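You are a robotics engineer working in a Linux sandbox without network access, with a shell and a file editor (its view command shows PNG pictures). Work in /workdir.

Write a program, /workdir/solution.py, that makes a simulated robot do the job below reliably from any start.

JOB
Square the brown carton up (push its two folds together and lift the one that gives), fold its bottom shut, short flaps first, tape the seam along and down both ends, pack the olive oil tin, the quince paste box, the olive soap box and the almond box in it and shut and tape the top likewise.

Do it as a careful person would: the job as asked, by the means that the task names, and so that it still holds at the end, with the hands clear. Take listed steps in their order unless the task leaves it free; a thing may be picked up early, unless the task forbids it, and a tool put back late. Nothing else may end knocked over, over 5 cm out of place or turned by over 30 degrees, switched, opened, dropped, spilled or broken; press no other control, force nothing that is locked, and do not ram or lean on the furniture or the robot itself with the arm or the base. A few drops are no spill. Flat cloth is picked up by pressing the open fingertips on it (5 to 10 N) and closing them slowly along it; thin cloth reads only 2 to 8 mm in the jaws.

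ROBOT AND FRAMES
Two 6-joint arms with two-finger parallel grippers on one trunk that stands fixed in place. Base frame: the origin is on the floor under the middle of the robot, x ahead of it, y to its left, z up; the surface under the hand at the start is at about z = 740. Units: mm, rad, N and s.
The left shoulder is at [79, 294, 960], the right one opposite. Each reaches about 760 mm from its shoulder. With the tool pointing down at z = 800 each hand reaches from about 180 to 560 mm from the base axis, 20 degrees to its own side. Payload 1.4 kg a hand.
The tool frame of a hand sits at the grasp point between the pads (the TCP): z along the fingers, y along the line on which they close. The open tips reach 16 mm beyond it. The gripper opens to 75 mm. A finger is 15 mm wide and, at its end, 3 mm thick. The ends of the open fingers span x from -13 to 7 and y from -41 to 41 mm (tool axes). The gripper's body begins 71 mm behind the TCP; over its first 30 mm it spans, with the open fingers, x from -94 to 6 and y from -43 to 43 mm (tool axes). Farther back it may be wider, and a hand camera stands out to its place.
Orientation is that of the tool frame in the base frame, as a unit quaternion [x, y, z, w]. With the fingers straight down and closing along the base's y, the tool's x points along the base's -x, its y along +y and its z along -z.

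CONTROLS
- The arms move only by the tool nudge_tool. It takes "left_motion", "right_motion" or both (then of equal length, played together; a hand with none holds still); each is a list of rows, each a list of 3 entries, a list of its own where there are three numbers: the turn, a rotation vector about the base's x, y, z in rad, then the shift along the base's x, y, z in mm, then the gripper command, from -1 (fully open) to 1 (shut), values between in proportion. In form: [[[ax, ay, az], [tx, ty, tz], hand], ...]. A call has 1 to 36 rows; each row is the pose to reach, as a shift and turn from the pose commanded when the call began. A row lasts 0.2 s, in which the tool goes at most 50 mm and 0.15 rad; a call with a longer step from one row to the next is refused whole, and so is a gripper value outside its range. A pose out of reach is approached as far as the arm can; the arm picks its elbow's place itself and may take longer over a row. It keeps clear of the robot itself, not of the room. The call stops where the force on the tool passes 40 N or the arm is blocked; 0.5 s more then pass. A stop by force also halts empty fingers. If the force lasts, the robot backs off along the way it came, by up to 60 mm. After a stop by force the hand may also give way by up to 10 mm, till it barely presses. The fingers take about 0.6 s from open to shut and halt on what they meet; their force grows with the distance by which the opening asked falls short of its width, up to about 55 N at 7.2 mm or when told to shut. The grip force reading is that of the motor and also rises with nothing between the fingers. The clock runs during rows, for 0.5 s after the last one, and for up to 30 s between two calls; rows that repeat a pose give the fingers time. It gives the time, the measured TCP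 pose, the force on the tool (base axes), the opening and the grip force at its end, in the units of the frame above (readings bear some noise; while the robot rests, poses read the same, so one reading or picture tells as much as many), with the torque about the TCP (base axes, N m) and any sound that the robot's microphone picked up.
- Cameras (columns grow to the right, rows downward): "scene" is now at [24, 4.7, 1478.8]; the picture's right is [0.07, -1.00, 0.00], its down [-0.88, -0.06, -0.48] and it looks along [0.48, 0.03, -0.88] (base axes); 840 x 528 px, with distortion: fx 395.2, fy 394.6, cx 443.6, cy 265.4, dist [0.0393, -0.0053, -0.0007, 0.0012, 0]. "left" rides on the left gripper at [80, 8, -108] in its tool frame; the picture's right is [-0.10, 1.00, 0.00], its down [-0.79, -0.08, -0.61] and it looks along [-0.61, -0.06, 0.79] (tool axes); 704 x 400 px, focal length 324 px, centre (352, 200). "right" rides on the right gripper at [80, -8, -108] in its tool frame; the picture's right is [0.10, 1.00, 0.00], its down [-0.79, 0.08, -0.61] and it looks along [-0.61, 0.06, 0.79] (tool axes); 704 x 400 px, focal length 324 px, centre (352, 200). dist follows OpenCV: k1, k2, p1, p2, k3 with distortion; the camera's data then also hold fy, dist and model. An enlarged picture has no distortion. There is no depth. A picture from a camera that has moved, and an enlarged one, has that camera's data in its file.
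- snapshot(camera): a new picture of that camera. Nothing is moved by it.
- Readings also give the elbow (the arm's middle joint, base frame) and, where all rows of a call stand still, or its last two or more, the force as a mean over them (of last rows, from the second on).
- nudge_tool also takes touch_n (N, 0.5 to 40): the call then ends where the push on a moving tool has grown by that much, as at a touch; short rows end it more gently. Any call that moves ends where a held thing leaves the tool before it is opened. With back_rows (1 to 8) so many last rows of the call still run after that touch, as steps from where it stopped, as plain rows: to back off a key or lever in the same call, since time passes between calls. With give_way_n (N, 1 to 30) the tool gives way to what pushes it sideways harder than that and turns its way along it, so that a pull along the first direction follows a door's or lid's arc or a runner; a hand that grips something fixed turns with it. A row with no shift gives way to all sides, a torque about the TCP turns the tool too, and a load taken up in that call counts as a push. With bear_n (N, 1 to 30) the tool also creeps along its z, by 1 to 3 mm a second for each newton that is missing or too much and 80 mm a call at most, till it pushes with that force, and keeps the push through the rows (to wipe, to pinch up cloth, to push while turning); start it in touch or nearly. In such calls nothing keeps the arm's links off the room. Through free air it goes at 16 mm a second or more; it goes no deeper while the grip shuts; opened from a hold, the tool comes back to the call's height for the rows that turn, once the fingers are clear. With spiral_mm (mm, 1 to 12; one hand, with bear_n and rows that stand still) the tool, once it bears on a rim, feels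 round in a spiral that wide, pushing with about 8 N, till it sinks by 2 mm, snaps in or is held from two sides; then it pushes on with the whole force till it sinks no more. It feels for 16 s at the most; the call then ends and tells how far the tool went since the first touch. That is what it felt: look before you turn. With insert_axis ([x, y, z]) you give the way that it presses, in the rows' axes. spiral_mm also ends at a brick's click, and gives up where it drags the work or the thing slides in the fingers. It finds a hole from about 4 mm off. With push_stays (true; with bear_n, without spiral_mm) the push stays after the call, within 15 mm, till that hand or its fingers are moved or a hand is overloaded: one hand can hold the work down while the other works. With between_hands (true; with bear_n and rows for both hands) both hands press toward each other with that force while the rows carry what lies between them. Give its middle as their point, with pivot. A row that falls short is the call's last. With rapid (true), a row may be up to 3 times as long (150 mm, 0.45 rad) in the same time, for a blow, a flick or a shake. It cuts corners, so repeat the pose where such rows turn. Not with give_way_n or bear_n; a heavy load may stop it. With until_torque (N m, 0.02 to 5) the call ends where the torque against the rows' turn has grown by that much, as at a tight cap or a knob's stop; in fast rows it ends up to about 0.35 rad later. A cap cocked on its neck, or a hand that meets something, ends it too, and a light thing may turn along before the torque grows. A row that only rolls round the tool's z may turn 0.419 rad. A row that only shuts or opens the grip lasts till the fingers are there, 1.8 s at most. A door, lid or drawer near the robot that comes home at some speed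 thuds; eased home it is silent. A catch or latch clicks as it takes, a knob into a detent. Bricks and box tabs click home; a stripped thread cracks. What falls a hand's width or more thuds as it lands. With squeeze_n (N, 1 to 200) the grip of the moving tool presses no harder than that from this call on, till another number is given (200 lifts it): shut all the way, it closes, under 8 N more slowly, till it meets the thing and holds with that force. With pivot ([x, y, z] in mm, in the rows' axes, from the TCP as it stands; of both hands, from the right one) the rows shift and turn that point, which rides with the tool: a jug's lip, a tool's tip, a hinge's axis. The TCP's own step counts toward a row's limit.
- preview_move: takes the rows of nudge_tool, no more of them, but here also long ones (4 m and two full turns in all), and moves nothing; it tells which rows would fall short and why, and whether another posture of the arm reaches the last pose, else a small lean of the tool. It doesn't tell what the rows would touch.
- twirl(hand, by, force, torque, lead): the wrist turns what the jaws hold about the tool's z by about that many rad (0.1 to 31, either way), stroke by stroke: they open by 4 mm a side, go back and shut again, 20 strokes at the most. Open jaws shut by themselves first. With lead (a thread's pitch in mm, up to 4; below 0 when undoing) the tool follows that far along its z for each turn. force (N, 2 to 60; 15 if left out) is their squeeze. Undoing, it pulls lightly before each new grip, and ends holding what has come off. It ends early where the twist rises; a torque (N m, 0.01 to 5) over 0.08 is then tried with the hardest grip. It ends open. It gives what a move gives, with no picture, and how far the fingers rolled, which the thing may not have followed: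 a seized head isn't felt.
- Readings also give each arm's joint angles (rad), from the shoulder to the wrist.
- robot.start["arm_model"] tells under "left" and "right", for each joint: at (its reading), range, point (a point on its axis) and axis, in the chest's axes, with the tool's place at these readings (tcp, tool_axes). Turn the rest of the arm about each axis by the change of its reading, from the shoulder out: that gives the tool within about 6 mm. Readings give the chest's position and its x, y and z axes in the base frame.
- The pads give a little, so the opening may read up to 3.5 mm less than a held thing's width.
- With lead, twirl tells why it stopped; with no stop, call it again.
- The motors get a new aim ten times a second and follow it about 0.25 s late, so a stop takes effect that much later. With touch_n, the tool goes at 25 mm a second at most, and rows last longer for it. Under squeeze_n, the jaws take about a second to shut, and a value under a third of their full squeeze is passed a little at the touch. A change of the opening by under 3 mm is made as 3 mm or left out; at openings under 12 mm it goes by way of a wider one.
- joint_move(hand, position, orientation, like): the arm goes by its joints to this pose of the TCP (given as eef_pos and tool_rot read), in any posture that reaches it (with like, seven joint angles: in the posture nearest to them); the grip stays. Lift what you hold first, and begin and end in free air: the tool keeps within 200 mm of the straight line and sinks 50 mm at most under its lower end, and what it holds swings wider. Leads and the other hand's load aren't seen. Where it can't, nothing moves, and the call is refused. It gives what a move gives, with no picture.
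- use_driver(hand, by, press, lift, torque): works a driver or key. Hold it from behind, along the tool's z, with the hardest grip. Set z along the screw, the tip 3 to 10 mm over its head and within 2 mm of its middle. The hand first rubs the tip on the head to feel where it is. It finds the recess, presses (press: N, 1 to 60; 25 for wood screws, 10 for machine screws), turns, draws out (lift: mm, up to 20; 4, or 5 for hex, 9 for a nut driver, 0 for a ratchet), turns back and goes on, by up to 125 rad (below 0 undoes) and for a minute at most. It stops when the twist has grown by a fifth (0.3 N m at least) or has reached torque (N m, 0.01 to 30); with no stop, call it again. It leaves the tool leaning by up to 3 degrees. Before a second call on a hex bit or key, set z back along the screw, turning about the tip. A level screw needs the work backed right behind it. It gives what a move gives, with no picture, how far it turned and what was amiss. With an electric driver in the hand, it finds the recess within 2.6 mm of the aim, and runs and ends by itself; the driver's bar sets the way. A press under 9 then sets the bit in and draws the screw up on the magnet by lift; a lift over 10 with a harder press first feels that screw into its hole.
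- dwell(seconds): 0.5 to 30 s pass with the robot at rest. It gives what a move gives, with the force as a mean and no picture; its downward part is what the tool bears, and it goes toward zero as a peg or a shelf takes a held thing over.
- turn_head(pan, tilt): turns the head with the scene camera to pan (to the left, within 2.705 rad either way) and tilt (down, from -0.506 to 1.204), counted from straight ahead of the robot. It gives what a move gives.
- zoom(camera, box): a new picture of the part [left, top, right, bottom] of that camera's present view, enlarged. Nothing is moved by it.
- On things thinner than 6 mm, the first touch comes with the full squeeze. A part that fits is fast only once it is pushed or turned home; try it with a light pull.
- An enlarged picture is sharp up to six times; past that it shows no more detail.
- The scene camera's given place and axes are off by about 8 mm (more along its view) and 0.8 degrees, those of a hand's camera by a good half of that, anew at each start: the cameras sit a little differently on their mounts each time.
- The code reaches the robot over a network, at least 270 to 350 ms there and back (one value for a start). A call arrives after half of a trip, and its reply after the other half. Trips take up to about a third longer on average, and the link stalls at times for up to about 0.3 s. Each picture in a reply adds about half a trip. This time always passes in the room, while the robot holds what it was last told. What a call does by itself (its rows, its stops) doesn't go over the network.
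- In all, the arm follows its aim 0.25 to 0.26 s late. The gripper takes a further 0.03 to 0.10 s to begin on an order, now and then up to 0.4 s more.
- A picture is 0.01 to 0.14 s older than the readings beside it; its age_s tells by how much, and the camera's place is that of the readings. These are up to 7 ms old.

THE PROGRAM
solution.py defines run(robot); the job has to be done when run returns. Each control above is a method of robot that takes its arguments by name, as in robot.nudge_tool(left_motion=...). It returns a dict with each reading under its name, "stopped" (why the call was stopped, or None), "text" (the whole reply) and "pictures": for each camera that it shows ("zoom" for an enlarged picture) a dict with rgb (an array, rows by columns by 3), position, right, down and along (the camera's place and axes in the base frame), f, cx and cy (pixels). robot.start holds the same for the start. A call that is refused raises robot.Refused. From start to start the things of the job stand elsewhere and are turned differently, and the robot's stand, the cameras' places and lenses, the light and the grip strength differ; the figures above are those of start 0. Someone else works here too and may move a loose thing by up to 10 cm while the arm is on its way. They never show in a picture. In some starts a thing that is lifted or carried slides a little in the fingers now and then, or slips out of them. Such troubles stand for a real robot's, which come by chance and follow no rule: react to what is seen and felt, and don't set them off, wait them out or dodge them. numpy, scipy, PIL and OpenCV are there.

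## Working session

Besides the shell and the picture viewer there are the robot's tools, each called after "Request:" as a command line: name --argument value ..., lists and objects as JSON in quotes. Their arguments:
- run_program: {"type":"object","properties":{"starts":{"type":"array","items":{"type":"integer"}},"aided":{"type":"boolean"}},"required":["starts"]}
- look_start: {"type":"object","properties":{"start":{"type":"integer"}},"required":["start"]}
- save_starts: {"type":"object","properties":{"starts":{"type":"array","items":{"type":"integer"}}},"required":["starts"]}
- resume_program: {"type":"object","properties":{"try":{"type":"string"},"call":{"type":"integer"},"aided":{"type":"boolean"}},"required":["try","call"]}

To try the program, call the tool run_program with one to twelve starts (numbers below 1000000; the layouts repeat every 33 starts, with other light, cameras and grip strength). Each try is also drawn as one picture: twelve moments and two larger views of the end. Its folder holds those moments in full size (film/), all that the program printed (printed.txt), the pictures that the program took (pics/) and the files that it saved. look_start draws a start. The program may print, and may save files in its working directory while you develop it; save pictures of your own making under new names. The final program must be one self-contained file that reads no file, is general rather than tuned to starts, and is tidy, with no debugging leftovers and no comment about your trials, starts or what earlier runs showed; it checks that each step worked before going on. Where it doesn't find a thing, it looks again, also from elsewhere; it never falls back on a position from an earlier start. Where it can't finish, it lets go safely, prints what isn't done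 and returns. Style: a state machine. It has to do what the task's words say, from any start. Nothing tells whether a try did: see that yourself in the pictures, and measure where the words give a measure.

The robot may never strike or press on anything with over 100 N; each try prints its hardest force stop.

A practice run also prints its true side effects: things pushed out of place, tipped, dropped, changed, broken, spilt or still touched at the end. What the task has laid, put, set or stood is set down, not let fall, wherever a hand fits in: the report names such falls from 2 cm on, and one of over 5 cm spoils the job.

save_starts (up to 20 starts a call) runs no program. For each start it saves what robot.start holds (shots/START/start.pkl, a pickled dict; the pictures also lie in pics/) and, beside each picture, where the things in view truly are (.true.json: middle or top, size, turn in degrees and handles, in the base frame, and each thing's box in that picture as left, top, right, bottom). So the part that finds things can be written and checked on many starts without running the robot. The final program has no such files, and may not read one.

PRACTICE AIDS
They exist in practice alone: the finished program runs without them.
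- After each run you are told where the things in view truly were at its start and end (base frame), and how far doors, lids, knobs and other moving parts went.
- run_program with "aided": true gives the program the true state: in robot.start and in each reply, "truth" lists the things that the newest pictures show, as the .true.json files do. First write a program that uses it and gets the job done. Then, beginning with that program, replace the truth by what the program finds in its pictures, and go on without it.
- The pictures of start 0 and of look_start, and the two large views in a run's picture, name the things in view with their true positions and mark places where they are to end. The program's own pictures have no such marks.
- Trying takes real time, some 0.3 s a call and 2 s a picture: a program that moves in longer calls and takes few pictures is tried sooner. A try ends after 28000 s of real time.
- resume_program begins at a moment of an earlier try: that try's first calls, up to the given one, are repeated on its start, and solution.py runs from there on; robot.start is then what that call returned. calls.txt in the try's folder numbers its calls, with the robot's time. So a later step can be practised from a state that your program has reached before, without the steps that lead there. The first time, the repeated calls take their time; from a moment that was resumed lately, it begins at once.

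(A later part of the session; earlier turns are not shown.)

View /workdir/m.png

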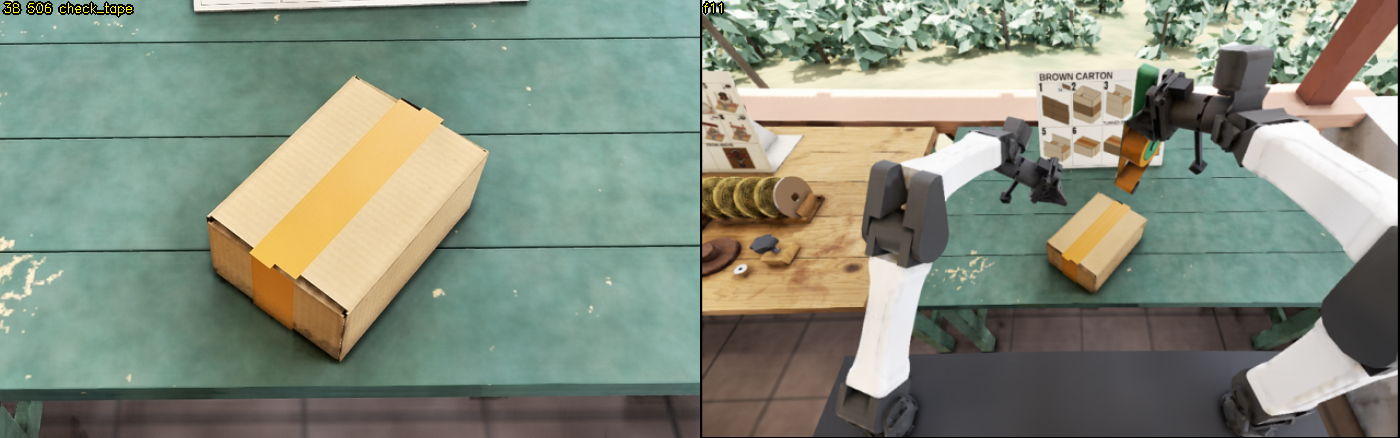

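```bash
cd /workdir && for r in 124_start43 124_start45 124_start46 124_start47; do echo == $r; grep -E '^  T |^\[.* tape|tape:|roller off' runs/$r/log.txt | head -60 | cut -c1-100 | sed 's/  */ /g; s/\. / /g; s/\.\]/]/g; s/\[ /[/g'; done; ./lg 124_start42 100 'tape|lay' | head -8;  ./lg 124_start47 100 'tape|lay'
```

```text
== 124_start43
[135 t347] tape
[146 t375] tape
 roller off [10.6 -6.7 -1.3] slope 84 tilt 90
 T 168 [-5 -138 -63] [-0 -3] L [-5 42 8] 89
 T 169 [-4 -136 -63] [1 -5] L [-5 42 8] 89
 T 170 [0 -140 -55] [2 -5] L [-5 42 8] 89
 T 171 [-1 -116 -57] [-7 -4] L [-5 40 8] 79
 T 172 [1 -116 -16] [-4 -5] L [-5 40 8] 79 rip
 T 173 [1 -117 0] [-3 -6] L [-5 40 8] 79
 T 174 [-2 -129 27] [-1 -6] L [-5 42 8] 88
 T 175 [-4 -95 29] [-2 -3] L [-5 42 8] 88
 T 176 [1 -92 20] [-1 4] L [-5 42 7] 88 rip
 T 177 [-0 -71 18] [-1 5] L [-5 42 7] 88 rip
 T 179 [4 83 12] [-1 8] L [100 32 48] 3 rip rip rip rip
 T 181 [-5 119 16] [-2 -2] L [24 7 9] 91 rip
 T 182 [-3 140 12] [-2 -4] L [24 7 9] 91
 T 183 [-1 139 -3] [0 -2] L [24 7 9] 91
 T 184 [-1 139 -8] [2 -1] L [24 7 9] 91
 T 185 [3 134 -13] [8 -4] L [20 14 8] 95 rip
 T 186 [1 135 -54] [7 -2] L [20 14 8] 95 rip
 T 187 [5 134 -63] [8 -4] L [20 14 9] 95
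 T 188 [1 124 -61] [6 -5] L [20 14 8] 95
 T 189 [-0 109 -55] [5 -5] L [20 15 8] 95 snap
 T 190 [-3 148 -58] [-2 -5] L [21 11 9] 90
== 124_start45
[159 t416] tape
[170 t445] tape
 roller off [11.3 -9.8 0.5] slope 83 tilt 92
 T 188 [-4 -139 -63] [-3 -4] L [2 41 6] 87
 T 189 [-3 -137 -62] [-0 -5] L [2 41 6] 87
 T 190 [-2 -116 -60] [-7 -4] L [2 39 7] 78
 T 191 [-1 -117 -19] [-4 -5] L [2 39 7] 78 rip
 T 192 [-0 -117 -1] [-3 -6] L [2 39 7] 78
 T 193 [-3 -129 26] [-0 -6] L [2 41 6] 87
 T 194 [-3 -95 31] [-3 -3] L [2 41 6] 87
 T 195 [0 -93 21] [-0 3] L [2 41 6] 87 rip
 T 196 [1 -74 20] [-3 6] L [2 41 6] 87 rip
 T 198 [2 81 13] [-2 7] L [100 31 48] 3 rip rip rip rip
 T 200 [-4 119 15] [-1 -3] L [25 12 6] 85 rip
 T 201 [-2 140 11] [-2 -4] L [25 12 6] 85
 T 202 [-0 140 -3] [1 -2] L [25 12 6] 85
 T 203 [-2 139 -8] [1 -3] L [25 12 6] 85
 T 204 [-1 127 -13] [5 -4] L [20 18 5] 89
 T 205 [-5 128 -54] [6 -2] L [20 18 5] 89
 T 206 [-1 128 -63] [7 -4] L [20 18 5] 89
 T 207 [-0 126 -62] [6 -5] L [20 18 5] 89
 T 208 [-7 105 -57] [6 -5] L [19 18 5] 89
 T 209 [6 110 -47] [6 -3] L [19 19 5] 89
 T 210 [-3 149 -58] [-2 -4] L [21 14 6] 84 snap
[220 t580] tape
[230 t604] tape
 roller off [9 -12 1.8] slope 82 tilt 93
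 T 248 [-5 -138 -65] [-4 -4] L [2 54 6] 80
 T 249 [-2 -136 -63] [0 -6] L [2 54 6] 80
 T 250 [-1 -139 -57] [1 -6] L [2 54 6] 80
 T 251 [-1 -117 -55] [-6 -5] L [2 54 6] 71
 T 252 [-1 -118 -14] [-2 -6] L [2 54 6] 71
tape: the tape did not take on the right end
[263 t696] tape
 roller off [7.3 -11.3 0.2] slope 83 tilt 93
 T 280 [-4 -138 -62] [-2 -3] L [1 54 6] 77
 T 281 [-4 -116 -64] [-5 -5] L [2 54 6] 68
 T 282 [-4 -116 -22] [-4 -5] L [2 54 6] 68 rip
 T 283 [-3 -117 -2] [-3 -6] L [2 54 6] 68
 T 284 [-3 -130 28] [0 -6] L [2 54 6] 77
 T 285 [-2 -94 32] [-3 -2] L [2 54 6] 77
 T 286 [1 -91 21] [-0 4] L [2 54 6] 77 rip
 T 287 [2 -73 20] [-2 6] L [2 54 6] 77 rip
 T 289 [5 80 14] [-2 7] L [99 32 46] 3 rip rip rip rip
 T 291 [-4 118 16] [-1 -2] L [25 11 6] 86 rip
 T 292 [-3 139 11] [-1 -4] L [25 11 6] 86
 T 293 [-1 140 -5] [2 -3] L [25 11 6] 86
 T 294 [2 135 -10] [8 -4] L [20 17 6] 91 rip
 T 295 [2 136 -49] [7 -2] L [19 17 5] 91 rip
 T 296 [4 135 -59] [7 -5] L [19 17 5] 91
 T 297 [2 127 -58] [6 -4] L [19 17 6] 91 snap
 T 298 [-3 150 -58] [-2 -4] L [20 14 6] 85
== 124_start46
[139 t354] tape
[152 t385] tape
 roller off [7 17.9 -0.5] slope 91 tilt 90
 T 174 [-0 -161 -55] [-5 -4] L [-2 42 -1] 82
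 T 175 [-1 -159 -53] [-4 -4] L [-2 42 -1] 82
 T 176 [-1 -157 -52] [-6 -4] L [-2 42 -1] 82
 T 177 [1 -148 -51] [-10 -4] L [-2 41 0] 73
 T 178 [1 -147 -12] [-8 -6] L [-2 41 0] 73 rip
 T 179 [2 -147 -1] [-8 -7] L [-2 41 0] 73 rip
 T 180 [0 -144 45] [3 -8] L [-2 43 -0] 82
 T 181 [6 -137 47] [-5 0] L [-2 43 -0] 82
 T 182 [4 -135 48] [-3 0] L [-2 43 -0] 82
 T 183 [3 -133 49] [-3 2] L [-2 43 -0] 82 rip
 T 184 [13 -130 49] [-1 12] L [-1 43 -1] 82
 T 185 [15 -88 49] [-2 8] L [-1 43 -0] 82 rip
 T 187 [30 82 59] [-1 12] L [100 32 47] 3 rip rip rip
 T 189 [-2 128 5] [-0 -3] L [31 10 3] 87 snap
 T 190 [-3 142 8] [-2 -4] L [31 10 3] 87
 T 191 [-0 141 -7] [1 -3] L [30 10 3] 87
 T 192 [-6 122 -8] [5 -5] L [27 12 2] 94 rip
 T 193 [-9 122 -49] [5 -1] L [27 12 2] 94
 T 194 [-10 113 -57] [5 -5] L [27 12 2] 94
 T 195 [-1 150 -56] [-3 -4] L [27 10 3] 88
[205 t518] tape
 roller off [3 18.2 1.9] slope 91 tilt 91
 T 226 [-0 -165 -53] [-5 -3] L [-8 55 0] 77
 T 227 [-1 -163 -52] [-6 -4] L [-8 55 0] 77
 T 228 [-1 -162 -52] [-6 -3] L [-8 55 0] 77
 T 229 [1 -152 -50] [-10 -4] L [-8 54 0] 69
 T 230 [0 -150 -12] [-9 -7] L [-8 54 0] 69 rip
 T 231 [0 -150 -2] [-8 -7] L [-8 54 0] 69
 T 232 [-0 -142 45] [2 -5] L [-8 55 0] 78 rip
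 T 233 [5 -138 46] [-3 -0] L [-8 55 0] 78
 T 234 [4 -137 48] [-4 1] L [-8 55 -0] 78 rip
 T 235 [3 -135 49] [-2 2] L [-8 55 -0] 78
 T 236 [16 -136 50] [-2 12] L [-8 54 -0] 77
 T 237 [17 -87 49] [-3 9] L [-8 54 -0] 77 rip
 T 240 [29 77 60] [-2 10] L [104 46 29] 22 rip rip rip
 T 242 [6 126 17] [0 -3] L [33 5 0] 90 rip
 T 243 [-1 139 15] [-2 -4] L [33 5 0] 90
 T 244 [1 139 -1] [-1 -3] L [33 5 0] 90
 T 245 [-0 138 -7] [1 -1] L [33 5 0] 91
tape: stopped in row 7 (left hand): the arm was blocked (hand on something outside); the commanded p
== 124_start47
[118 t305] tape
[129 t334] tape
 roller off [-24.4 -0.3 -49.5] slope 87 tilt 84
 T 151 [-8 -133 -66] [-4 -3] L [-8 42 2] 85
 T 152 [-0 -141 -50] [1 -4] L [-8 42 2] 85
 T 153 [-2 -139 -56] [-2 -2] L [-8 42 2] 85
 T 154 [-6 -104 -67] [-8 -4] L [-8 41 3] 75
 T 155 [-4 -104 -19] [-4 -5] L [-8 41 3] 75
tape: the tape did not take on the right end
[166 t428] tape
[176 t451] tape
tape: the tape gun is not between the fingers
[193 t499] tape
 roller off [-20.1 0.1 -23.7] slope 87 tilt 84
 T 216 [-2 -144 -58] [-3 -3] L [-9 42 2] 84
 T 217 [-2 -144 -61] [-4 -4] L [-8 42 2] 84
 T 218 [-2 -143 -57] [-4 -4] L [-8 42 2] 84
 T 219 [-1 -136 -57] [-8 -3] L [-9 40 3] 75
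 T 220 [1 -136 -15] [-6 -6] L [-9 41 3] 75
tape: the tape did not take on the right end
== 124_start42
[136] tape | [476 -74 7] g0.86 
[148] tape | [426 -72 56] g0.88  | roller off [0.6 -4.1 -17.1] slope 86 tilt 90 |!! tape: the tape did not take on the right end
[176] lay_gun
[182] check_tape | [406 -56 51] g0.90 [55.4] 
[184] tape | [406 -56 51] g0.85 
[194] tape | [427 -73 55] g0.85  | roller off [-8.7 -4.7 -11.4] slope 86 tilt 87 | >> 241 heard: snap
[241] lay_gun
== 124_start47
[118] tape | [485 -73 6] g0.90 
[129] tape | [424 -77 55] g0.89 fbf=49 | roller off [-24.4 -0.3 -49.5] slope 87 tilt 84 |!! tape: the tape did not take on the right end
[158] lay_gun
[164] check_tape | [384 -23 35] g0.87 [53.9] 
[166] tape | [384 -23 35] g0.86 
[176] tape | [424 -78 56] g0.89 fbf=53 |!! tape: the tape gun is not between the fingers
[193] tape | [420 -79 56] g0.89 fbf=53 | roller off [-20.1 0.1 -23.7] slope 87 tilt 84 |!! tape: the tape did not take on the right end |!! ValueError: troubles
```

```bash
cd /workdir && grep -H -E 'roller|  gun' runs/124_start4[2-7]/log.txt | cut -c15-130 | sed 's/log.txt//; s/  */ /g' | head -70; ./sh 124_start46 3 520 160-173 124_start47:140-150 124_start42:160-169
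```

```text
42/: gun [ 474. -636. 10.] err [ 1.2 0. -1. ] g0.75 tilt0 
42/: gun [ 474. -636. 10.] err [ 0.3 -1.6 0.5] g0.61 tilt0 
42/: roller off [ 0.6 -4.1 -17.1] slope 86 tilt 90
42/: roller err [-3.9 9.6 10.9] across [-0.9 -0.4 0.1]
42/: gun [ 501. -633. 17.] err [ 0.6 -0.4 -0.5] g0.60 tilt0 
42/: roller off [ -8.7 -4.7 -11.4] slope 86 tilt 87
42/: roller err [-4.2 4.9 7.4] across [-2.3 -1.4 0.7]
42/: gun [ 486. -624. 16.] err [ 0.5 -0.6 -0.5] g0.62 tilt0 
42/: roller off [-5.1 -3.3 -3.6] slope 86 tilt 88
42/: roller err [-4.4 1.1 2.1] across [-3.6 -1. -0.3]
42/: gun [ 478. -626. 17.] err [ 0.8 -1.6 -0.5] g0.60 tilt0 
42/: roller off [ -7.1 -3. -11.4] slope 86 tilt 88
42/: roller err [-4.5 4.2 6.3] across [-2.5 -1.1 0.1]
43/: gun [ 565. -630. 0.] err [1.2 0.5 0. ] g0.75 tilt0 
43/: gun [ 565. -630. 0.] err [ 0.5 -1. 0. ] g0.67 tilt0 
43/: roller off [10.6 -6.7 -1.3] slope 84 tilt 90
43/: roller err [-2.6 4.9 5.7] across [-0.5 -0.3 0.1]
44/: gun [ 619.2 -415.2 20. ] no truth
45/: gun [ 524. -686. 10.] err [ 0.9 -0.9 0. ] g0.85 tilt0 
45/: gun [ 524. -686. 10.] err [ 1.3 -1.3 0. ] g0.73 tilt0 
45/: roller off [11.3 -9.8 0.5] slope 83 tilt 92
45/: roller err [-4.3 4.9 6.5] across [-1.9 -1. 0.3]
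45/: gun [ 528. -684. 17.] err [ 2. -1.4 0. ] g0.73 tilt0 
45/: roller off [ 9. -12. 1.8] slope 82 tilt 93
45/: roller err [-2.7 6.5 5.2] across [-0.8 0.7 -0.9]
45/: gun [ 521. -674. 20.] err [ 1.7 -0.6 0. ] g0.74 tilt0 
45/: roller off [ 7.3 -11.3 0.2] slope 83 tilt 93
45/: roller err [-2.9 5.3 6.5] across [-0.9 -0.5 0.1]
46/: gun [ 585. -693. 14.] err [ 1.2 -0.6 0. ] g0.85 tilt0 
46/: gun [ 585. -693. 14.] err [ 0.2 -0.6 -0.5] g0.73 tilt0 
46/: roller off [ 7. 17.9 -0.5] slope 91 tilt 90
46/: roller err [ 4.6 -40.5 25.8] across [ 2.5 -34.2 32.6]
46/: gun [ 590. -682. 18.] err [ 0.2 -1. 0. ] g0.76 tilt0 
46/: roller off [ 3. 18.2 1.9] slope 91 tilt 91
46/: roller err [ 2.7 -43.8 24.9] across [ 0.2 -35.2 33.8]
47/: gun [ 424. -486. 10.] err [ 1.6 -0.5 0. ] g0.75 tilt0 
47/: gun [ 424. -486. 10.] err [ 0.5 -0.5 -0.5] g0.75 tilt0 
47/: roller off [-24.4 -0.3 -49.5] slope 87 tilt 84
47/: roller err [-5.5 19.1 22.5] across [-0.3 -0.3 0.2]
47/: gun [ 468. -470. 23.] err [ 1.6 -1.7 0. ] g0.68 tilt0 
47/: gun [ 475. -469. 31.] err [ 1.3 0.3 -0.5] g0.71 tilt0 
47/: roller off [-20.1 0.1 -23.7] slope 87 tilt 84
47/: roller err [ 1.7 -16.2 33.8] across [ 4. -25.3 23.6]
```

View /workdir/m.png

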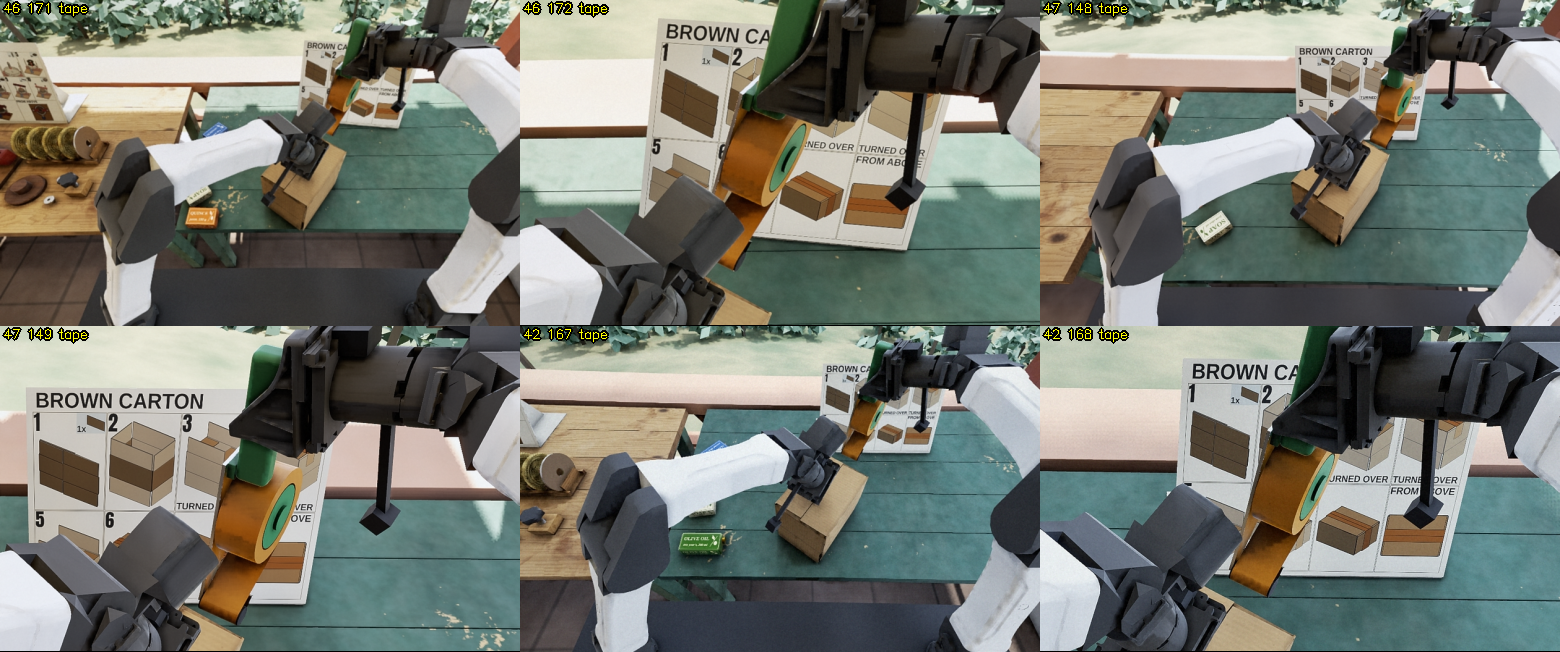

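```bash
cd /workdir && cat src/b_pic.py; sed -n '1,/^def tape_holds/p' src/c_find.py; cat src/d_eyes.py
```

```text
# ---------------------------------------------------------------------------------------------- pictures

class Picture:
    """A picture with its camera. `mount` corrects the camera's pose: a shift and a turn in its own axes."""

    def __init__(self, data, mount=np.zeros(6)):
        self.data = data
        self.rgb = np.asarray(data['rgb'])
        axes = np.array([data['right'], data['down'], data['along']], float).T
        self.eye = vec(*data['position']) + axes @ mount[:3]
        self.axes = axes @ Rotation.from_rotvec(mount[3:], degrees=True).as_matrix()
        self.focal = vec(data['f'], data.get('fy', data['f']))
        self.centre = vec(data['cx'], data['cy'])
        self.lens = np.array(data.get('dist', np.zeros(5)), float)

    def project(self, points):
        d = (np.asarray(points) - self.eye) @ self.axes
        x, y = (np.clip(d[..., k] / np.maximum(d[..., 2], 1), -2, 2) for k in (0, 1))
        k1, k2, p1, p2, k3 = self.lens
        r = x * x + y * y
        scale = 1 + r * (k1 + r * (k2 + r * k3))
        return self.centre + self.focal * np.stack([x * scale + 2 * p1 * x * y + p2 * (r + 2 * x * x),
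                                                    y * scale + p1 * (r + 2 * y * y) + 2 * p2 * x * y], -1)

    def rays(self, pixels):
        flat = cv2.undistortPoints(((np.reshape(pixels, (-1, 1, 2)) - self.centre) / self.focal), np.eye(3), self.lens)
        return np.c_[flat[:, 0], np.ones(len(flat))] @ self.axes.T

    def on_level(self, pixels, z):
        rays = self.rays(pixels)
        return self.eye + rays * (z - self.eye[2]) / rays[:, 2:]

    def inside(self, pixels, border=1):
        return np.all((pixels >= border) & (pixels < vec(*self.rgb.shape[1::-1]) - 1 - border), -1)

    def sample(self, points, image=None):
        """The picture's colours (or another image's values) at points in space; black outside."""
        pixels = self.project(points).astype(np.float32)
        flat = pixels.reshape(-1, pixels.shape[-2], 2)
        values = cv2.remap(self.rgb if image is None else image, flat, None, cv2.INTER_LINEAR)
        return values.reshape(pixels.shape[:-1] + values.shape[2:])


class Grid:
    """A raster over the table, seen from above: rows run toward the robot and columns to its right."""

    def __init__(self, far, near, left, right, step):
        self.corner, self.step = vec(far, left), step
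        self.xy = np.stack(np.meshgrid(np.arange(far, near, -step), np.arange(left, right, -step), indexing='ij'), -1)

    def level(self, z):
        return np.concatenate([self.xy, np.full(self.xy.shape[:2] + (1,), z)], -1)

    def point(self, pixels):
        return self.corner - np.asarray(pixels, float)[..., ::-1] * self.step

    def pixel(self, xy):
        return ((self.corner - np.asarray(xy)[..., :2]) / self.step)[..., ::-1]


def chroma(rgb):
    rgb = rgb.astype(np.float32) + 10
    return np.log(rgb[..., [0, 2]] / rgb[..., 1:2])


def rise(value, low, high):
    return np.clip((value - low) / (high - low), 0, 1)


def disc(size):
    return cv2.getStructuringElement(cv2.MORPH_ELLIPSE, (int(size) | 1,) * 2)


WHITE_FROM_TABLE = vec(0.28, 0.06)
BENCH = Grid(1000, 150, 700, -900, 4)


def white_point(picture):
    """The chroma of white in this light, taken from the green table."""
    top = picture.sample(Grid(750, 350, 300, -500, 4).level(TABLE))
    colours = chroma(top[(top.max(-1) < 230) & (top.max(-1) > 40)])
    return np.median(colours[colours[:, 0] < -0.1], 0) + WHITE_FROM_TABLE


class View(Picture):
    """A picture that tells for each pixel, from 0 to 1, how well it fits the colours of the job."""

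    def __init__(self, data, mount, white):
        super().__init__(data, mount)
        smooth = cv2.GaussianBlur(self.rgb, (0, 0), 0.8)
        red, blue = np.moveaxis(chroma(smooth) - white.astype(np.float32), -1, 0)
        self.hue, self.strength = np.degrees(np.arctan2(blue, red)) % 360, np.hypot(red, blue)
        self.value = smooth.max(-1).astype(np.float32)
        self.burnt = rise(smooth.min(-1).astype(np.float32), 225, 245)
        self.table = self.tinted(165, 214, 0.09) * (1 - rise(self.strength, 0.5, 0.6))
        self.warm = self.tinted(268, 350, 0.13)
        self.pale = (1 - rise(self.strength, 0.1, 0.16)) * rise(self.value, 110, 140) * (1 - self.table)

    def tinted(self, low, high, strength):
        return (rise(self.hue, low - 5, low + 5) * rise(self.hue, high + 5, high - 5)
                * rise(self.strength, strength * 0.8, strength * 1.2) * rise(self.value, 15, 30))

    def mm(self, point):
        """Pixels to a millimetre at a point."""
        return self.focal[0] / ((point - self.eye) @ self.axes[:, 2])

    def cover(self, solids):
        """The window of the picture round some convex solids, and which of its pixels they cover."""
        outlines = [cv2.convexHull(np.round(self.project(points) * 8).astype(np.int32)) for points in solids]
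        corners = np.concatenate(outlines)[:, 0] // 8
        size = np.array(self.rgb.shape[1::-1])
        low = np.clip(corners.min(0), 0, size - 1)
        high = np.clip(corners.max(0) + 2, low + 1, size)
        mask = np.zeros((high - low)[::-1], np.uint8)
        for outline in outlines:
            cv2.fillConvexPoly(mask, outline - (low * 8).astype(np.int32), 1, shift=3)
        return np.s_[low[1]:high[1], low[0]:high[0]], mask

    def mask(self, solids, grow=0):
        full = np.zeros(self.rgb.shape[:2], np.uint8)
        if len(solids):
            window, mask = self.cover(solids)
            full[window] = mask
        return cv2.dilate(full, disc(2 * grow + 1)).astype(np.float32)

    def total(self, weights, solids):
        window, mask = self.cover(solids)
        return cv2.mean(weights[window], mask)[0] * cv2.countNonZero(mask)

    def share(self, weights, solids):
        window, mask = self.cover(solids)
        return cv2.mean(weights[window], mask)[0]

    def around(self, weights, solids, width):
        """The mean weight in a band of some millimetres round the solids."""
        pixels = self.mm(solids[0][0])
        band = self.mask(solids, (width + 3) * pixels) - self.mask(solids, 3 * pixels)
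        return float(np.sum(band * weights) / max(band.sum(), 1))


def climb(score, start, steps, rounds):
    """A local maximum of score, by steps along each parameter that are halved from round to round."""
    best, steps = np.array(start, float), np.array(steps, float)
    top = score(best)
    for _ in range(rounds):
        for _ in range(12):
            before = top
            for step in np.diag(steps)[steps > 0]:
                for trial in (best + step, best - step):
                    value = score(trial)
                    if value > top:
                        best, top = trial, value
                        break
            if top == before:
                break
        steps /= 2
    return top, best


def best_of(score, starts, steps, keep=4, rounds=5):
    """The best maximum that is reached from the most promising starts."""
    starts = sorted(starts, key=lambda start: -score(np.array(start, float)))[:keep]
    rough = max((climb(score, start, steps, 2) for start in starts), key=lambda result: result[0])
    return climb(score, rough[1], np.array(steps) / 2, rounds - 1)[1]


def peaks(view, weights, z, size, count):
    """The places, at a height, round which most weight lies within a size."""
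    dense = cv2.GaussianBlur(view.sample(BENCH.level(z), weights), (0, 0), size / BENCH.step / 3)
    found = []
    for _ in range(count):
        _, top, _, pixel = cv2.minMaxLoc(dense)
        if top > 0.05:
            found.append(BENCH.point(pixel))
            cv2.circle(dense, pixel, int(size / BENCH.step), 0, -1)
    return found


def block(low, high):
    return np.array([(x, y, z) for x in (low[0], high[0]) for y in (low[1], high[1]) for z in (low[2], high[2])], float)


def placed(place, solids):
    return [points @ place.R.T + vec(place.x, place.y, 0) for points in solids]


# ---------------------------------------------------------------------------------------------- table

def find_table(view):
    """The table's near left corner."""
    green = (view.sample(BENCH.level(TABLE), view.table) > 0.5).astype(np.uint8)
    green = cv2.morphologyEx(cv2.morphologyEx(green, cv2.MORPH_CLOSE, disc(3)), cv2.MORPH_OPEN, disc(9))
    labels, _ = ndimage.label(green)
    sizes = np.bincount(labels.ravel())[1:] * BENCH.step ** 2
    top = np.isin(labels, np.flatnonzero(sizes > 200 ** 2) + 1)
    if not top.any():
        raise Trouble('the table is not in sight')
    near = np.percentile(np.where(top, BENCH.xy[..., 0], np.inf).min(0)[top.any(0)], 45)
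    left = np.median(np.where(top, BENCH.xy[..., 1], -np.inf).max(1)[top.any(1) & (BENCH.xy[:, 0, 0] > near)])
    return vec(near, left)


def card_patch(left, right, low, high):
    """A part of the leaning card, counted from the middle of its foot."""
    return np.array([(0.83 * up, y, TABLE + up) for y in (left, right) for up in (low, high)])


CARD = card_patch(230, -230, -9, 243)
DRAWINGS = [card_patch(y + 37, y - 37, *row) for y in (-155, -51, 51, 155) for row in ((26, 66), (133, 177))]


def find_card(view, hidden):
    """The corners of the card with the drawings that stands behind the work, if there is one."""
    drawn = view.warm * (1 - hidden) - 0.6
    paper = 0.2 * view.pale - view.table - hidden

    def score(values):
        place = Place(*values)
        return 3 * view.total(drawn, placed(place, DRAWINGS)) + view.total(paper, placed(place, [CARD]))

    starts = [(x, y, 0) for x in range(600, 900, 30) for y in range(-450, 100, 35)]
    place = Place(*best_of(score, starts, (16, 16, 5), keep=8))
    return placed(place, [CARD]) if view.share(drawn, placed(place, DRAWINGS)) > 0 else []


# ---------------------------------------------------------------------------------------------- goods

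class Good(NamedTuple):
    name: str
    length: float
    width: float
    height: float

    def solid(self, floor=TABLE):
        return block((-self.length / 2, -self.width / 2, floor), (self.length / 2, self.width / 2, floor + self.height))


TIN = Good('olive oil tin', 114, 55, 38)
QUINCE = Good('quince paste box', 90, 56, 32)
SOAP = Good('olive soap box', 80, 52, 30)
ALMOND = Good('almond box', 88, 54, 38)
GOODS = (TIN, QUINCE, SOAP, ALMOND)


def good_colour(view, good):
    if good.name == ALMOND.name:
        return view.tinted(100, 160, 0.15)
    if good.name == TIN.name:
        return np.maximum(view.tinted(214, 270, 0.17), view.tinted(206, 270, 0.11) * rise(view.value, 150, 170))
    if good.name == QUINCE.name:
        return view.tinted(275, 355, 0.38)
    bright = np.maximum(view.pale, view.burnt)
    glare = cv2.morphologyEx(bright, cv2.MORPH_OPEN, disc(80 * view.mm(vec(500, 0, TABLE))))
    cream = view.tinted(245, 350, 0.08) * (1 - rise(view.strength, 0.36, 0.46))
    return np.maximum(bright * (1 - cv2.dilate(glare, disc(9))), cream)


def find_good(view, good, hidden, seeds=None):
    """Where a good lies on the table. Pixels in `hidden` belong to other things."""
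    own = good_colour(view, good) * (1 - hidden)
    weights = own - view.table * (1 - own) * (1 - hidden)

    def solids(values):
        return placed(Place(*values), [good.solid()])

    def fit(seed):
        values = best_of(lambda v: view.total(weights, solids(v)),
                         [(*seed, yaw) for yaw in range(0, 180, 15)], (10, 10, 12), keep=3)
        lettering = min(view.share(view.pale * (1 - own), solids(values)), 0.2)
        grade = view.share(weights, solids(values)) + lettering - view.around(own, solids(values), 12)
        return grade, Place(*values)

    if seeds is None:
        seeds = peaks(view, own, TABLE + good.height / 2, good.length, 4)
    return max(map(fit, seeds), default=(0, None), key=lambda result: result[0])


# ---------------------------------------------------------------------------------------------- tape gun

def drum(x, y, radius, half):
    return np.array([(x + radius * cos(a), y + radius * sin(a), z) for a in range(0, 360, 20) for z in (-half, half)])


# The gun's axes: the origin in the middle of its roller, x along the handle, y toward the roll's side.
ROLL, HUB, ROLLER = drum(106, 62, 54, 25), drum(106, 62, 37, 25), drum(0, 0, 13, 28)
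HANDLE = block((166, 26, -16), (291, 50, 16))
BAND = np.concatenate([drum(0, 0, 13, 24), drum(100, 10, 1, 24), drum(61, 92, 1, 24)])
GUN_HEIGHT = 769.0


def lying_gun(place):
    """The roller's place and the axes of a gun that lies on its side."""
    return vec(place.x, place.y, GUN_HEIGHT), place.R @ rot_x(180)


def gun_solids(place):
    roller, G = lying_gun(place)
    return [roller + points @ G.T for points in (ROLL, HANDLE, ROLLER)]


def find_gun(view, hidden):
    """The gun on the table: the place of its roller, turned along its handle."""
    orange = view.tinted(275, 355, 0.25) * (1 - hidden)
    green = view.tinted(185, 240, 0.34) * (1 - hidden)
    dark = rise(view.value, 90, 60) * (1 - view.table)
    plain = view.table * (1 - green)
    parts = ((orange - plain, ROLL), (2 * (green - orange), HUB[::2]), (green - plain, HANDLE), (dark - plain, ROLLER))

    def origin(values):
        return Place(*values).shifted(-106, 62)

    def solids(values, points):
        roller, G = lying_gun(origin(values))
        return [roller + points @ G.T]

    def fit(seed):
        values = best_of(lambda v: sum(view.total(weights, solids(v, points)) for weights, points in parts),
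                         [(*seed, yaw) for yaw in range(0, 360, 10)], (10, 10, 8), keep=3)
        return min(view.share(parts[0][0], solids(values, ROLL)) * 1.5, view.share(parts[2][0], solids(values, HANDLE))), origin(values)

    return max(map(fit, peaks(view, orange, GUN_HEIGHT, 110, 3)), default=(0, None), key=lambda result: result[0])


def find_roller(view, roller, G):
    """Where the roller of the held gun is, beginning from where it should be. The depth is taken as given."""
    orange = view.tinted(275, 355, 0.45)
    weights = orange - (1 - orange) * rise(view.value, 45, 70) - 0.2
    ray = unit(roller - view.eye)
    across = unit(np.cross(ray, Z))

    def origin(values):
        return roller + across * values[0] + np.cross(ray, across) * values[1]

    def solids(values):
        return [origin(values) + points @ (rot(ray, values[2]) @ G).T for points in (ROLL, BAND)]

    starts = [(x, y, 0) for x in range(-40, 41, 10) for y in range(-40, 41, 10)]
    values = best_of(lambda v: view.total(weights, solids(v)[:1]) + 2 * view.total(weights, solids(v)[1:]), starts, (5, 5, 3))
    return view.share(orange, solids(values)[1:]), origin(values)


# ---------------------------------------------------------------------------------------------- carton

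# The carton's axes: y along its length. Its flaps are listed as near, far, left and right, and their angles
# count from upright (0) to shut (90).
HALF_LONG, HALF_WIDE, FLAP = 113.5, 78.0, 75.0
INWARD = (X, -X, -Y, Y)
FLAT = block((-126, -187, TABLE + 5), (126, 187, TABLE + 7))
SLITS = [block((x, 35, TABLE + 9), (x + 70, 39, TABLE + 9)) for x in (-123, 53)]
ON_SIDE = [block((-125, -HALF_LONG, TABLE), (53, HALF_LONG, TABLE + 2 * HALF_WIDE))]


def sleeve(opening):
    """The lying carton, opened up to an angle (90 is square)."""
    bottom = block((-125, -HALF_LONG, TABLE), (125, HALF_LONG, TABLE))[::2]
    return [np.concatenate([bottom, bottom + 2 * HALF_WIDE * (Z * sin(opening) - Y * cos(opening))])]


def flap(index, top, angle):
    """The corners of a flap: the two on its hinge, then the two on its free edge."""
    inward = INWARD[index]
    depth, half = (HALF_WIDE - 1, HALF_LONG - 3) if index < 2 else (HALF_LONG - 1, HALF_WIDE - 4)
    hinge, along = Z * top - inward * depth, np.cross(Z, inward) * half
    edge = hinge + (Z * cos(angle) + inward * sin(angle)) * FLAP
    return np.array([hinge - along, hinge + along, edge + along, edge - along])


def standing(top, angles):
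    return [block((-HALF_WIDE, -HALF_LONG, TABLE), (HALF_WIDE, HALF_LONG, top)),
            *(flap(index, top, angle) for index, angle in enumerate(angles))]


def fit_carton(view, hidden, shape, starts, steps=()):
    """Fits the outline of shape(*values) to the picture. Gives a grade, the place and the values."""
    own = view.warm * (1 - hidden)
    weights = own - view.table * (1 - hidden) - view.pale * (1 - view.burnt)

    def solids(values):
        return placed(Place(*values[:3]), shape(*values[3:]))

    values = best_of(lambda v: view.total(weights, solids(v)), starts, (12, 12, 6, *steps), rounds=6)
    spoilt = view.share(view.table, solids(values)) + view.around(own, solids(values), 15)
    seen = view.share(np.maximum(view.warm, view.burnt), solids(values))
    return seen - 2 * spoilt, Place(*values[:3]), values[3:]


def tape_holds(view, carton, hinge):


# ---------------------------------------------------------------------------------------------- cameras

GRAIN = Grid(950, 180, 500, -700, 2)
HEAD_TILT = 0.96


def matches(first, second):
    """The pixels at which two pictures show the same specks of the table."""
    level = GRAIN.level(TABLE)
    tops = [picture.sample(level).astype(np.float32) for picture in (first, second)]
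    logs = [np.log(top.mean(2) + 8) for top in tops]
    a, b = (np.clip(128 + 300 * (cv2.GaussianBlur(g, (0, 0), 1) - cv2.GaussianBlur(g, (0, 0), 6)), 0, 255)
            .astype(np.uint8) for g in logs)
    red, green, blue = np.moveaxis(tops[0], -1, 0)
    table = ((green > red * 1.12) & (blue > red * 1.05) & (green > blue * 0.95)).astype(np.float32)
    usable = cv2.blur(table, (17, 17)) > 0.8
    for picture in (first, second):
        usable &= picture.inside(picture.project(level), 15)
    specks = cv2.goodFeaturesToTrack(a, 400, 0.02, 6, mask=usable.astype(np.uint8), blockSize=7)
    if specks is None:
        raise Trouble('the table is not in sight')
    there, found, _ = cv2.calcOpticalFlowPyrLK(a, b, specks, None, winSize=(17, 17), maxLevel=2)
    back, again, _ = cv2.calcOpticalFlowPyrLK(b, a, there, None, winSize=(17, 17), maxLevel=2)
    good = (found & again).ravel().astype(bool) & (np.linalg.norm((back - specks)[:, 0], axis=1) < 0.3)
    return [picture.project(np.c_[GRAIN.point(pixels[good, 0]), np.full(good.sum(), TABLE)])
            for picture, pixels in ((first, specks), (second, there))]


def find_mount(first, others):
    """How the scene camera sits on the head, from pictures of the table with the head turned."""
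    pairs = [matches(first, other) for other in others]

    def misfit(mount):
        base = Picture(first.data, mount)
        errors = [(Picture(other.data, mount).project(base.on_level(here, TABLE)) - there).ravel()
                  for other, (here, there) in zip(others, pairs) if len(here)]
        return np.concatenate(errors + [0.3 * mount / vec(8, 8, 12, 1, 1, 1)])

    rough = least_squares(misfit, np.zeros(6), loss='soft_l1', f_scale=0.3).x
    return least_squares(misfit, rough, loss='cauchy', f_scale=0.3).x


class Eyes:
    """Takes pictures with the scene camera and with the cameras on the hands."""

    def __init__(self, robot):
        self.robot = robot
        self.mount = np.zeros(6)
        self.white = self.head = self.whole = self.box = self.last = None

    def picture(self, pan, tilt=HEAD_TILT):
        if self.head != (pan, tilt):
            self.robot.turn_head(pan=pan, tilt=tilt)
            self.head = pan, tilt
        self.whole = Picture(self.robot.snapshot(camera='scene')['pictures']['scene'], self.mount)
        return self.whole

    def calibrate(self):
        self.mount = np.zeros(6)
        *others, first = (self.picture(*head) for head in ((0.5, 1.07), (-0.5, 1.07), (0.0, 0.75), (0.0, 1.07)))
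        self.mount = find_mount(first, others)
        self.white = white_point(first)

    def view(self, pan=0.0):
        self.box, self.last = None, View(self.picture(pan).data, self.mount, self.white)
        return self.last

    def close_up(self, points, border=40):
        """An enlarged view that shows the points and some millimetres round them."""
        points = np.concatenate([points + shift for shift in block([-border] * 3, [border] * 3)])
        for pan in (0.0, np.radians(bearing(points.mean(0)))):
            if self.head != (pan, HEAD_TILT):
                self.picture(pan)
            pixels = self.whole.project(points)
            if self.whole.inside(pixels).all():
                break
        frame = vec(*self.whole.rgb.shape[1::-1])
        size = frame * np.clip(np.max(np.ptp(pixels, axis=0) / frame), 0.2, 1)
        low = np.clip((pixels.min(0) + pixels.max(0) - size) / 2, 0, frame - size)
        self.box = [int(value) for value in (*low, *(low + size))]
        return self.again()

    def from_hand(self, hand):
        return View(self.robot.snapshot(camera=hand)['pictures'][hand], np.zeros(6), self.white)

    def again(self):
        """The last view, taken anew."""
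        if not self.box:
            return self.view(self.head[0])
        self.last = View(self.robot.zoom(camera='scene', box=self.box)['pictures']['zoom'], self.mount, self.white)
        return self.last
```

```bash
cd /workdir && cat dev/h.py; cat dev/t_gun.py; ls dev
```

```text
import sys,json,glob,os,re,time,importlib
sys.path.insert(0,'/workdir')
import numpy as np, cv2
from PIL import Image
np.set_printoptions(suppress=True,precision=1,linewidth=170)
def src(*parts):
    g=sys._getframe(1).f_globals
    for p in parts: exec(compile(open(f'/workdir/src/{p}.py').read(),f'/workdir/src/{p}.py','exec'),g)
def load(path):
    p=json.load(open(path.replace('.png','.json'))); p['rgb']=np.array(Image.open(path).convert('RGB')); return p
def save(ims,cols=3,name='/workdir/m.png',w=None):
    if w: ims=[cv2.resize(i,(w,int(i.shape[0]*w/i.shape[1])),interpolation=cv2.INTER_AREA) for i in ims]
    ims=[np.dstack([i]*3) if i.ndim==2 else i for i in ims]
    H=max(i.shape[0] for i in ims);W=max(i.shape[1] for i in ims)
    M=np.zeros((H*((len(ims)+cols-1)//cols),W*cols,3),np.uint8)
    for k,i in enumerate(ims): M[k//cols*H:k//cols*H+i.shape[0],k%cols*W:k%cols*W+i.shape[1]]=i
    Image.fromarray(M).save(name)
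def label(im,t,at=(3,12)):
    im=np.ascontiguousarray(im); cv2.putText(im,str(t),at,0,0.42,(0,0,0),3); cv2.putText(im,str(t),at,0,0.42,(255,255,0),1); return im
def layout(i):
    o={}
    for f in sorted(glob.glob(f'/workdir/shots/{i%33}/pics/*.true.json')):
        for x in json.load(open(f))['things']: o[x['name']]=x
    return o
def shots(run):
    out=[]
    for d in sorted(glob.glob(f'/workdir/runs/{run}*')):
        if not os.path.exists(d+'/shots.jsonl'): continue
        S=[json.loads(l) for l in open(d+'/shots.jsonl')]; F=sorted(glob.glob(d+'/pics/*.png'),key=lambda f:int(os.path.basename(f).split('_')[0]))[-len(S):]
        for s,f in zip(S,F): s['file']=f; s['run']=os.path.basename(d); out.append(s)
    return out
from h import *
src('a_base','b_pic','c_find','d_eyes','e_plan','f_moves')
for c in [(568,-672,13),(566,-630,0),(588,-692,12),(583,-621,-4),(545,-509,11),(541,-453,-5),(558,-726,20),(554,-593,5),(541,-643,-11),(501,-491,9),(424,-486,10),(600,-730,-10),(600,-740,25),(420,-450,-12)]:
    pl=Place(*c[:2],c[2]+180).shifted(-141,51)
    r,G=lying_gun(pl); p=r+G@GUN_GRIP; o=''
    def m(s,ro,pi=0): return min(margin('right',Pose(p+Z*u,rot_z(s)@G@rot_x(ro)@rot_y(pi)@GUN_GRIP_AXES)) for u in (0,60))
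    for pi in (0,-10,10):
        best=sorted((abs(s)+1.5*abs(ro),s,ro) for s in range(-30,46,3) for ro in range(-36,37,3) if m(s,ro,pi)>3)[:1]; o+=f' {pi}:{best and best[0][1:]}'
    print(c,round(m(0,0)),o,inverse('right',Pose(p,G@GUN_GRIP_AXES))[0])
print(G@GUN_GRIP_AXES)
camerr.py
col.py
dry.py
e1.py
e2.py
e3.py
e4.py
e5.py
ed.py
fake.py
g.py
guard.py
h.py
head.py
kin.py
lay.py
lib.py
lookend.py
many.py
p.py
plan.txt
reach1.py
scan.py
scenes.pkl
sim.py
sweep.py
t.py
t1.py
t2.py
t_cage.py
t_cal.py
t_card.py
t_col.py
t_find.py
t_good.py
t_gun.py
t_hue.py
t_k.py
t_plan.py
t_reach.py
t_roller.py
t_sun.py
t_top.py
tips.py
tp.py
tp2.py
trace.py
ttrace.py
vis.py
x.py
```

```bash
cd /workdir && cat runs/*/log.txt | grep '>>' | sed 's/[0-9.]\+/N/g' | cut -c1-130 | sort | uniq -c | sort -rn | head -30; grep -n -A3 -B3 -E '^ *(18[2-9]|19[0-2])\b' runs/124_start47/calls.txt | cut -c1-160 | head -24; ./sh 124_start47 3 520 176-193
```

```text
    236    >> N heard: rip
     63    >> N left hand out of reach, approached as far as the arm can: row N (row N: the arm would meet the robot's body; short by N mm
     44    >> N heard: snap
     33    >> N heard: rip, snap, rip
     29    >> N left hand out of reach, approached as far as the arm can: row N (row N: joint N at its end (N is at the shoulder); short b
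     26   >> ['heard: rip']
     24    >> N heard: rip, rip, rip, rip
     19    >> N right hand out of reach, approached as far as the arm can: row N (row N: the arm would meet the other arm; short by N mm a
     14    >> N stopped in row N (left hand): the arm was blocked (hand on something outside); the commanded pose is now the m
     14    >> N left hand out of reach, approached as far as the arm can: row N (row N: the arm would meet the other arm; short by N mm an
     12    >> N heard: rip, rip, rip
     10   >> ['stopped in row N (left hand): the force on the tool changed']
      9   >> ['stopped in row N (right hand): the force on the tool change']
      8    >> N heard: snap, rip
      7   >> ['stops so far: N, the hardest at N N']
      5   >> ['right hand out of reach, approached as far as the arm can: row N (row N: the arm would meet the other arm; short by N mm an
      5    >> N stopped in row N (right hand): the force on the tool passed its limit at N N (the readings are from after the
      5    >> N right hand out of reach, approached as far as the arm can: row N (row N: the arm would meet the robot's body; short by N m
      4   >> ['stopped in row N (left hand): the arm was blocked; the comm']
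      4   >> ['stopped in row N (left hand): the arm was blocked (hand on something outside); the commanded pose i']
      4   >> ['right hand out of reach, approached as far as the arm can: r']
      4   >> ['heard: snap']
      4   >> ['heard: rip, rip']
      4    >> N right hand out of reach, approached as far as the arm can: row N (row N: the arm can't take that pose from this posture; s
      4    >> N heard: rip stopped in row N (left hand): the arm was blocked (hand on something outside); the commanded pose is now the m
      3   >> ['the left forearm leant on something, up to N N']
      3   >> ['left hand out of reach, approached as far as the arm can: row N (row N: joint N at its end (N is at the shoulder); short by
      3   >> ["left hand out of reach, approached as far as the arm can: row N (row N: the arm would meet the robot's body; short by N mm 
      2   >> ['stopped in row N (left hand): the force on the tool passed ']
      2   >> ['left hand out of reach, approached as far as the arm can: ro']
179-179 459.0 s turn_head
180-180 459.3 s snapshot
181-181 459.8 s zoom
182:182 466.1 s nudge_tool
183:183 466.5 s zoom
184:184 472.5 s nudge_tool
185:185 475.9 s nudge_tool
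186:186 477.6 s nudge_tool
187:187 479.2 s nudge_tool
188:188 481.1 s nudge_tool
189:189 483.1 s nudge_tool
190:190 485.1 s nudge_tool
191:191 487.0 s nudge_tool
192:192 493.0 s nudge_tool
193-193 498.8 s nudge_tool
194-194 500.7 s turn_head
195-195 501.1 s snapshot
```

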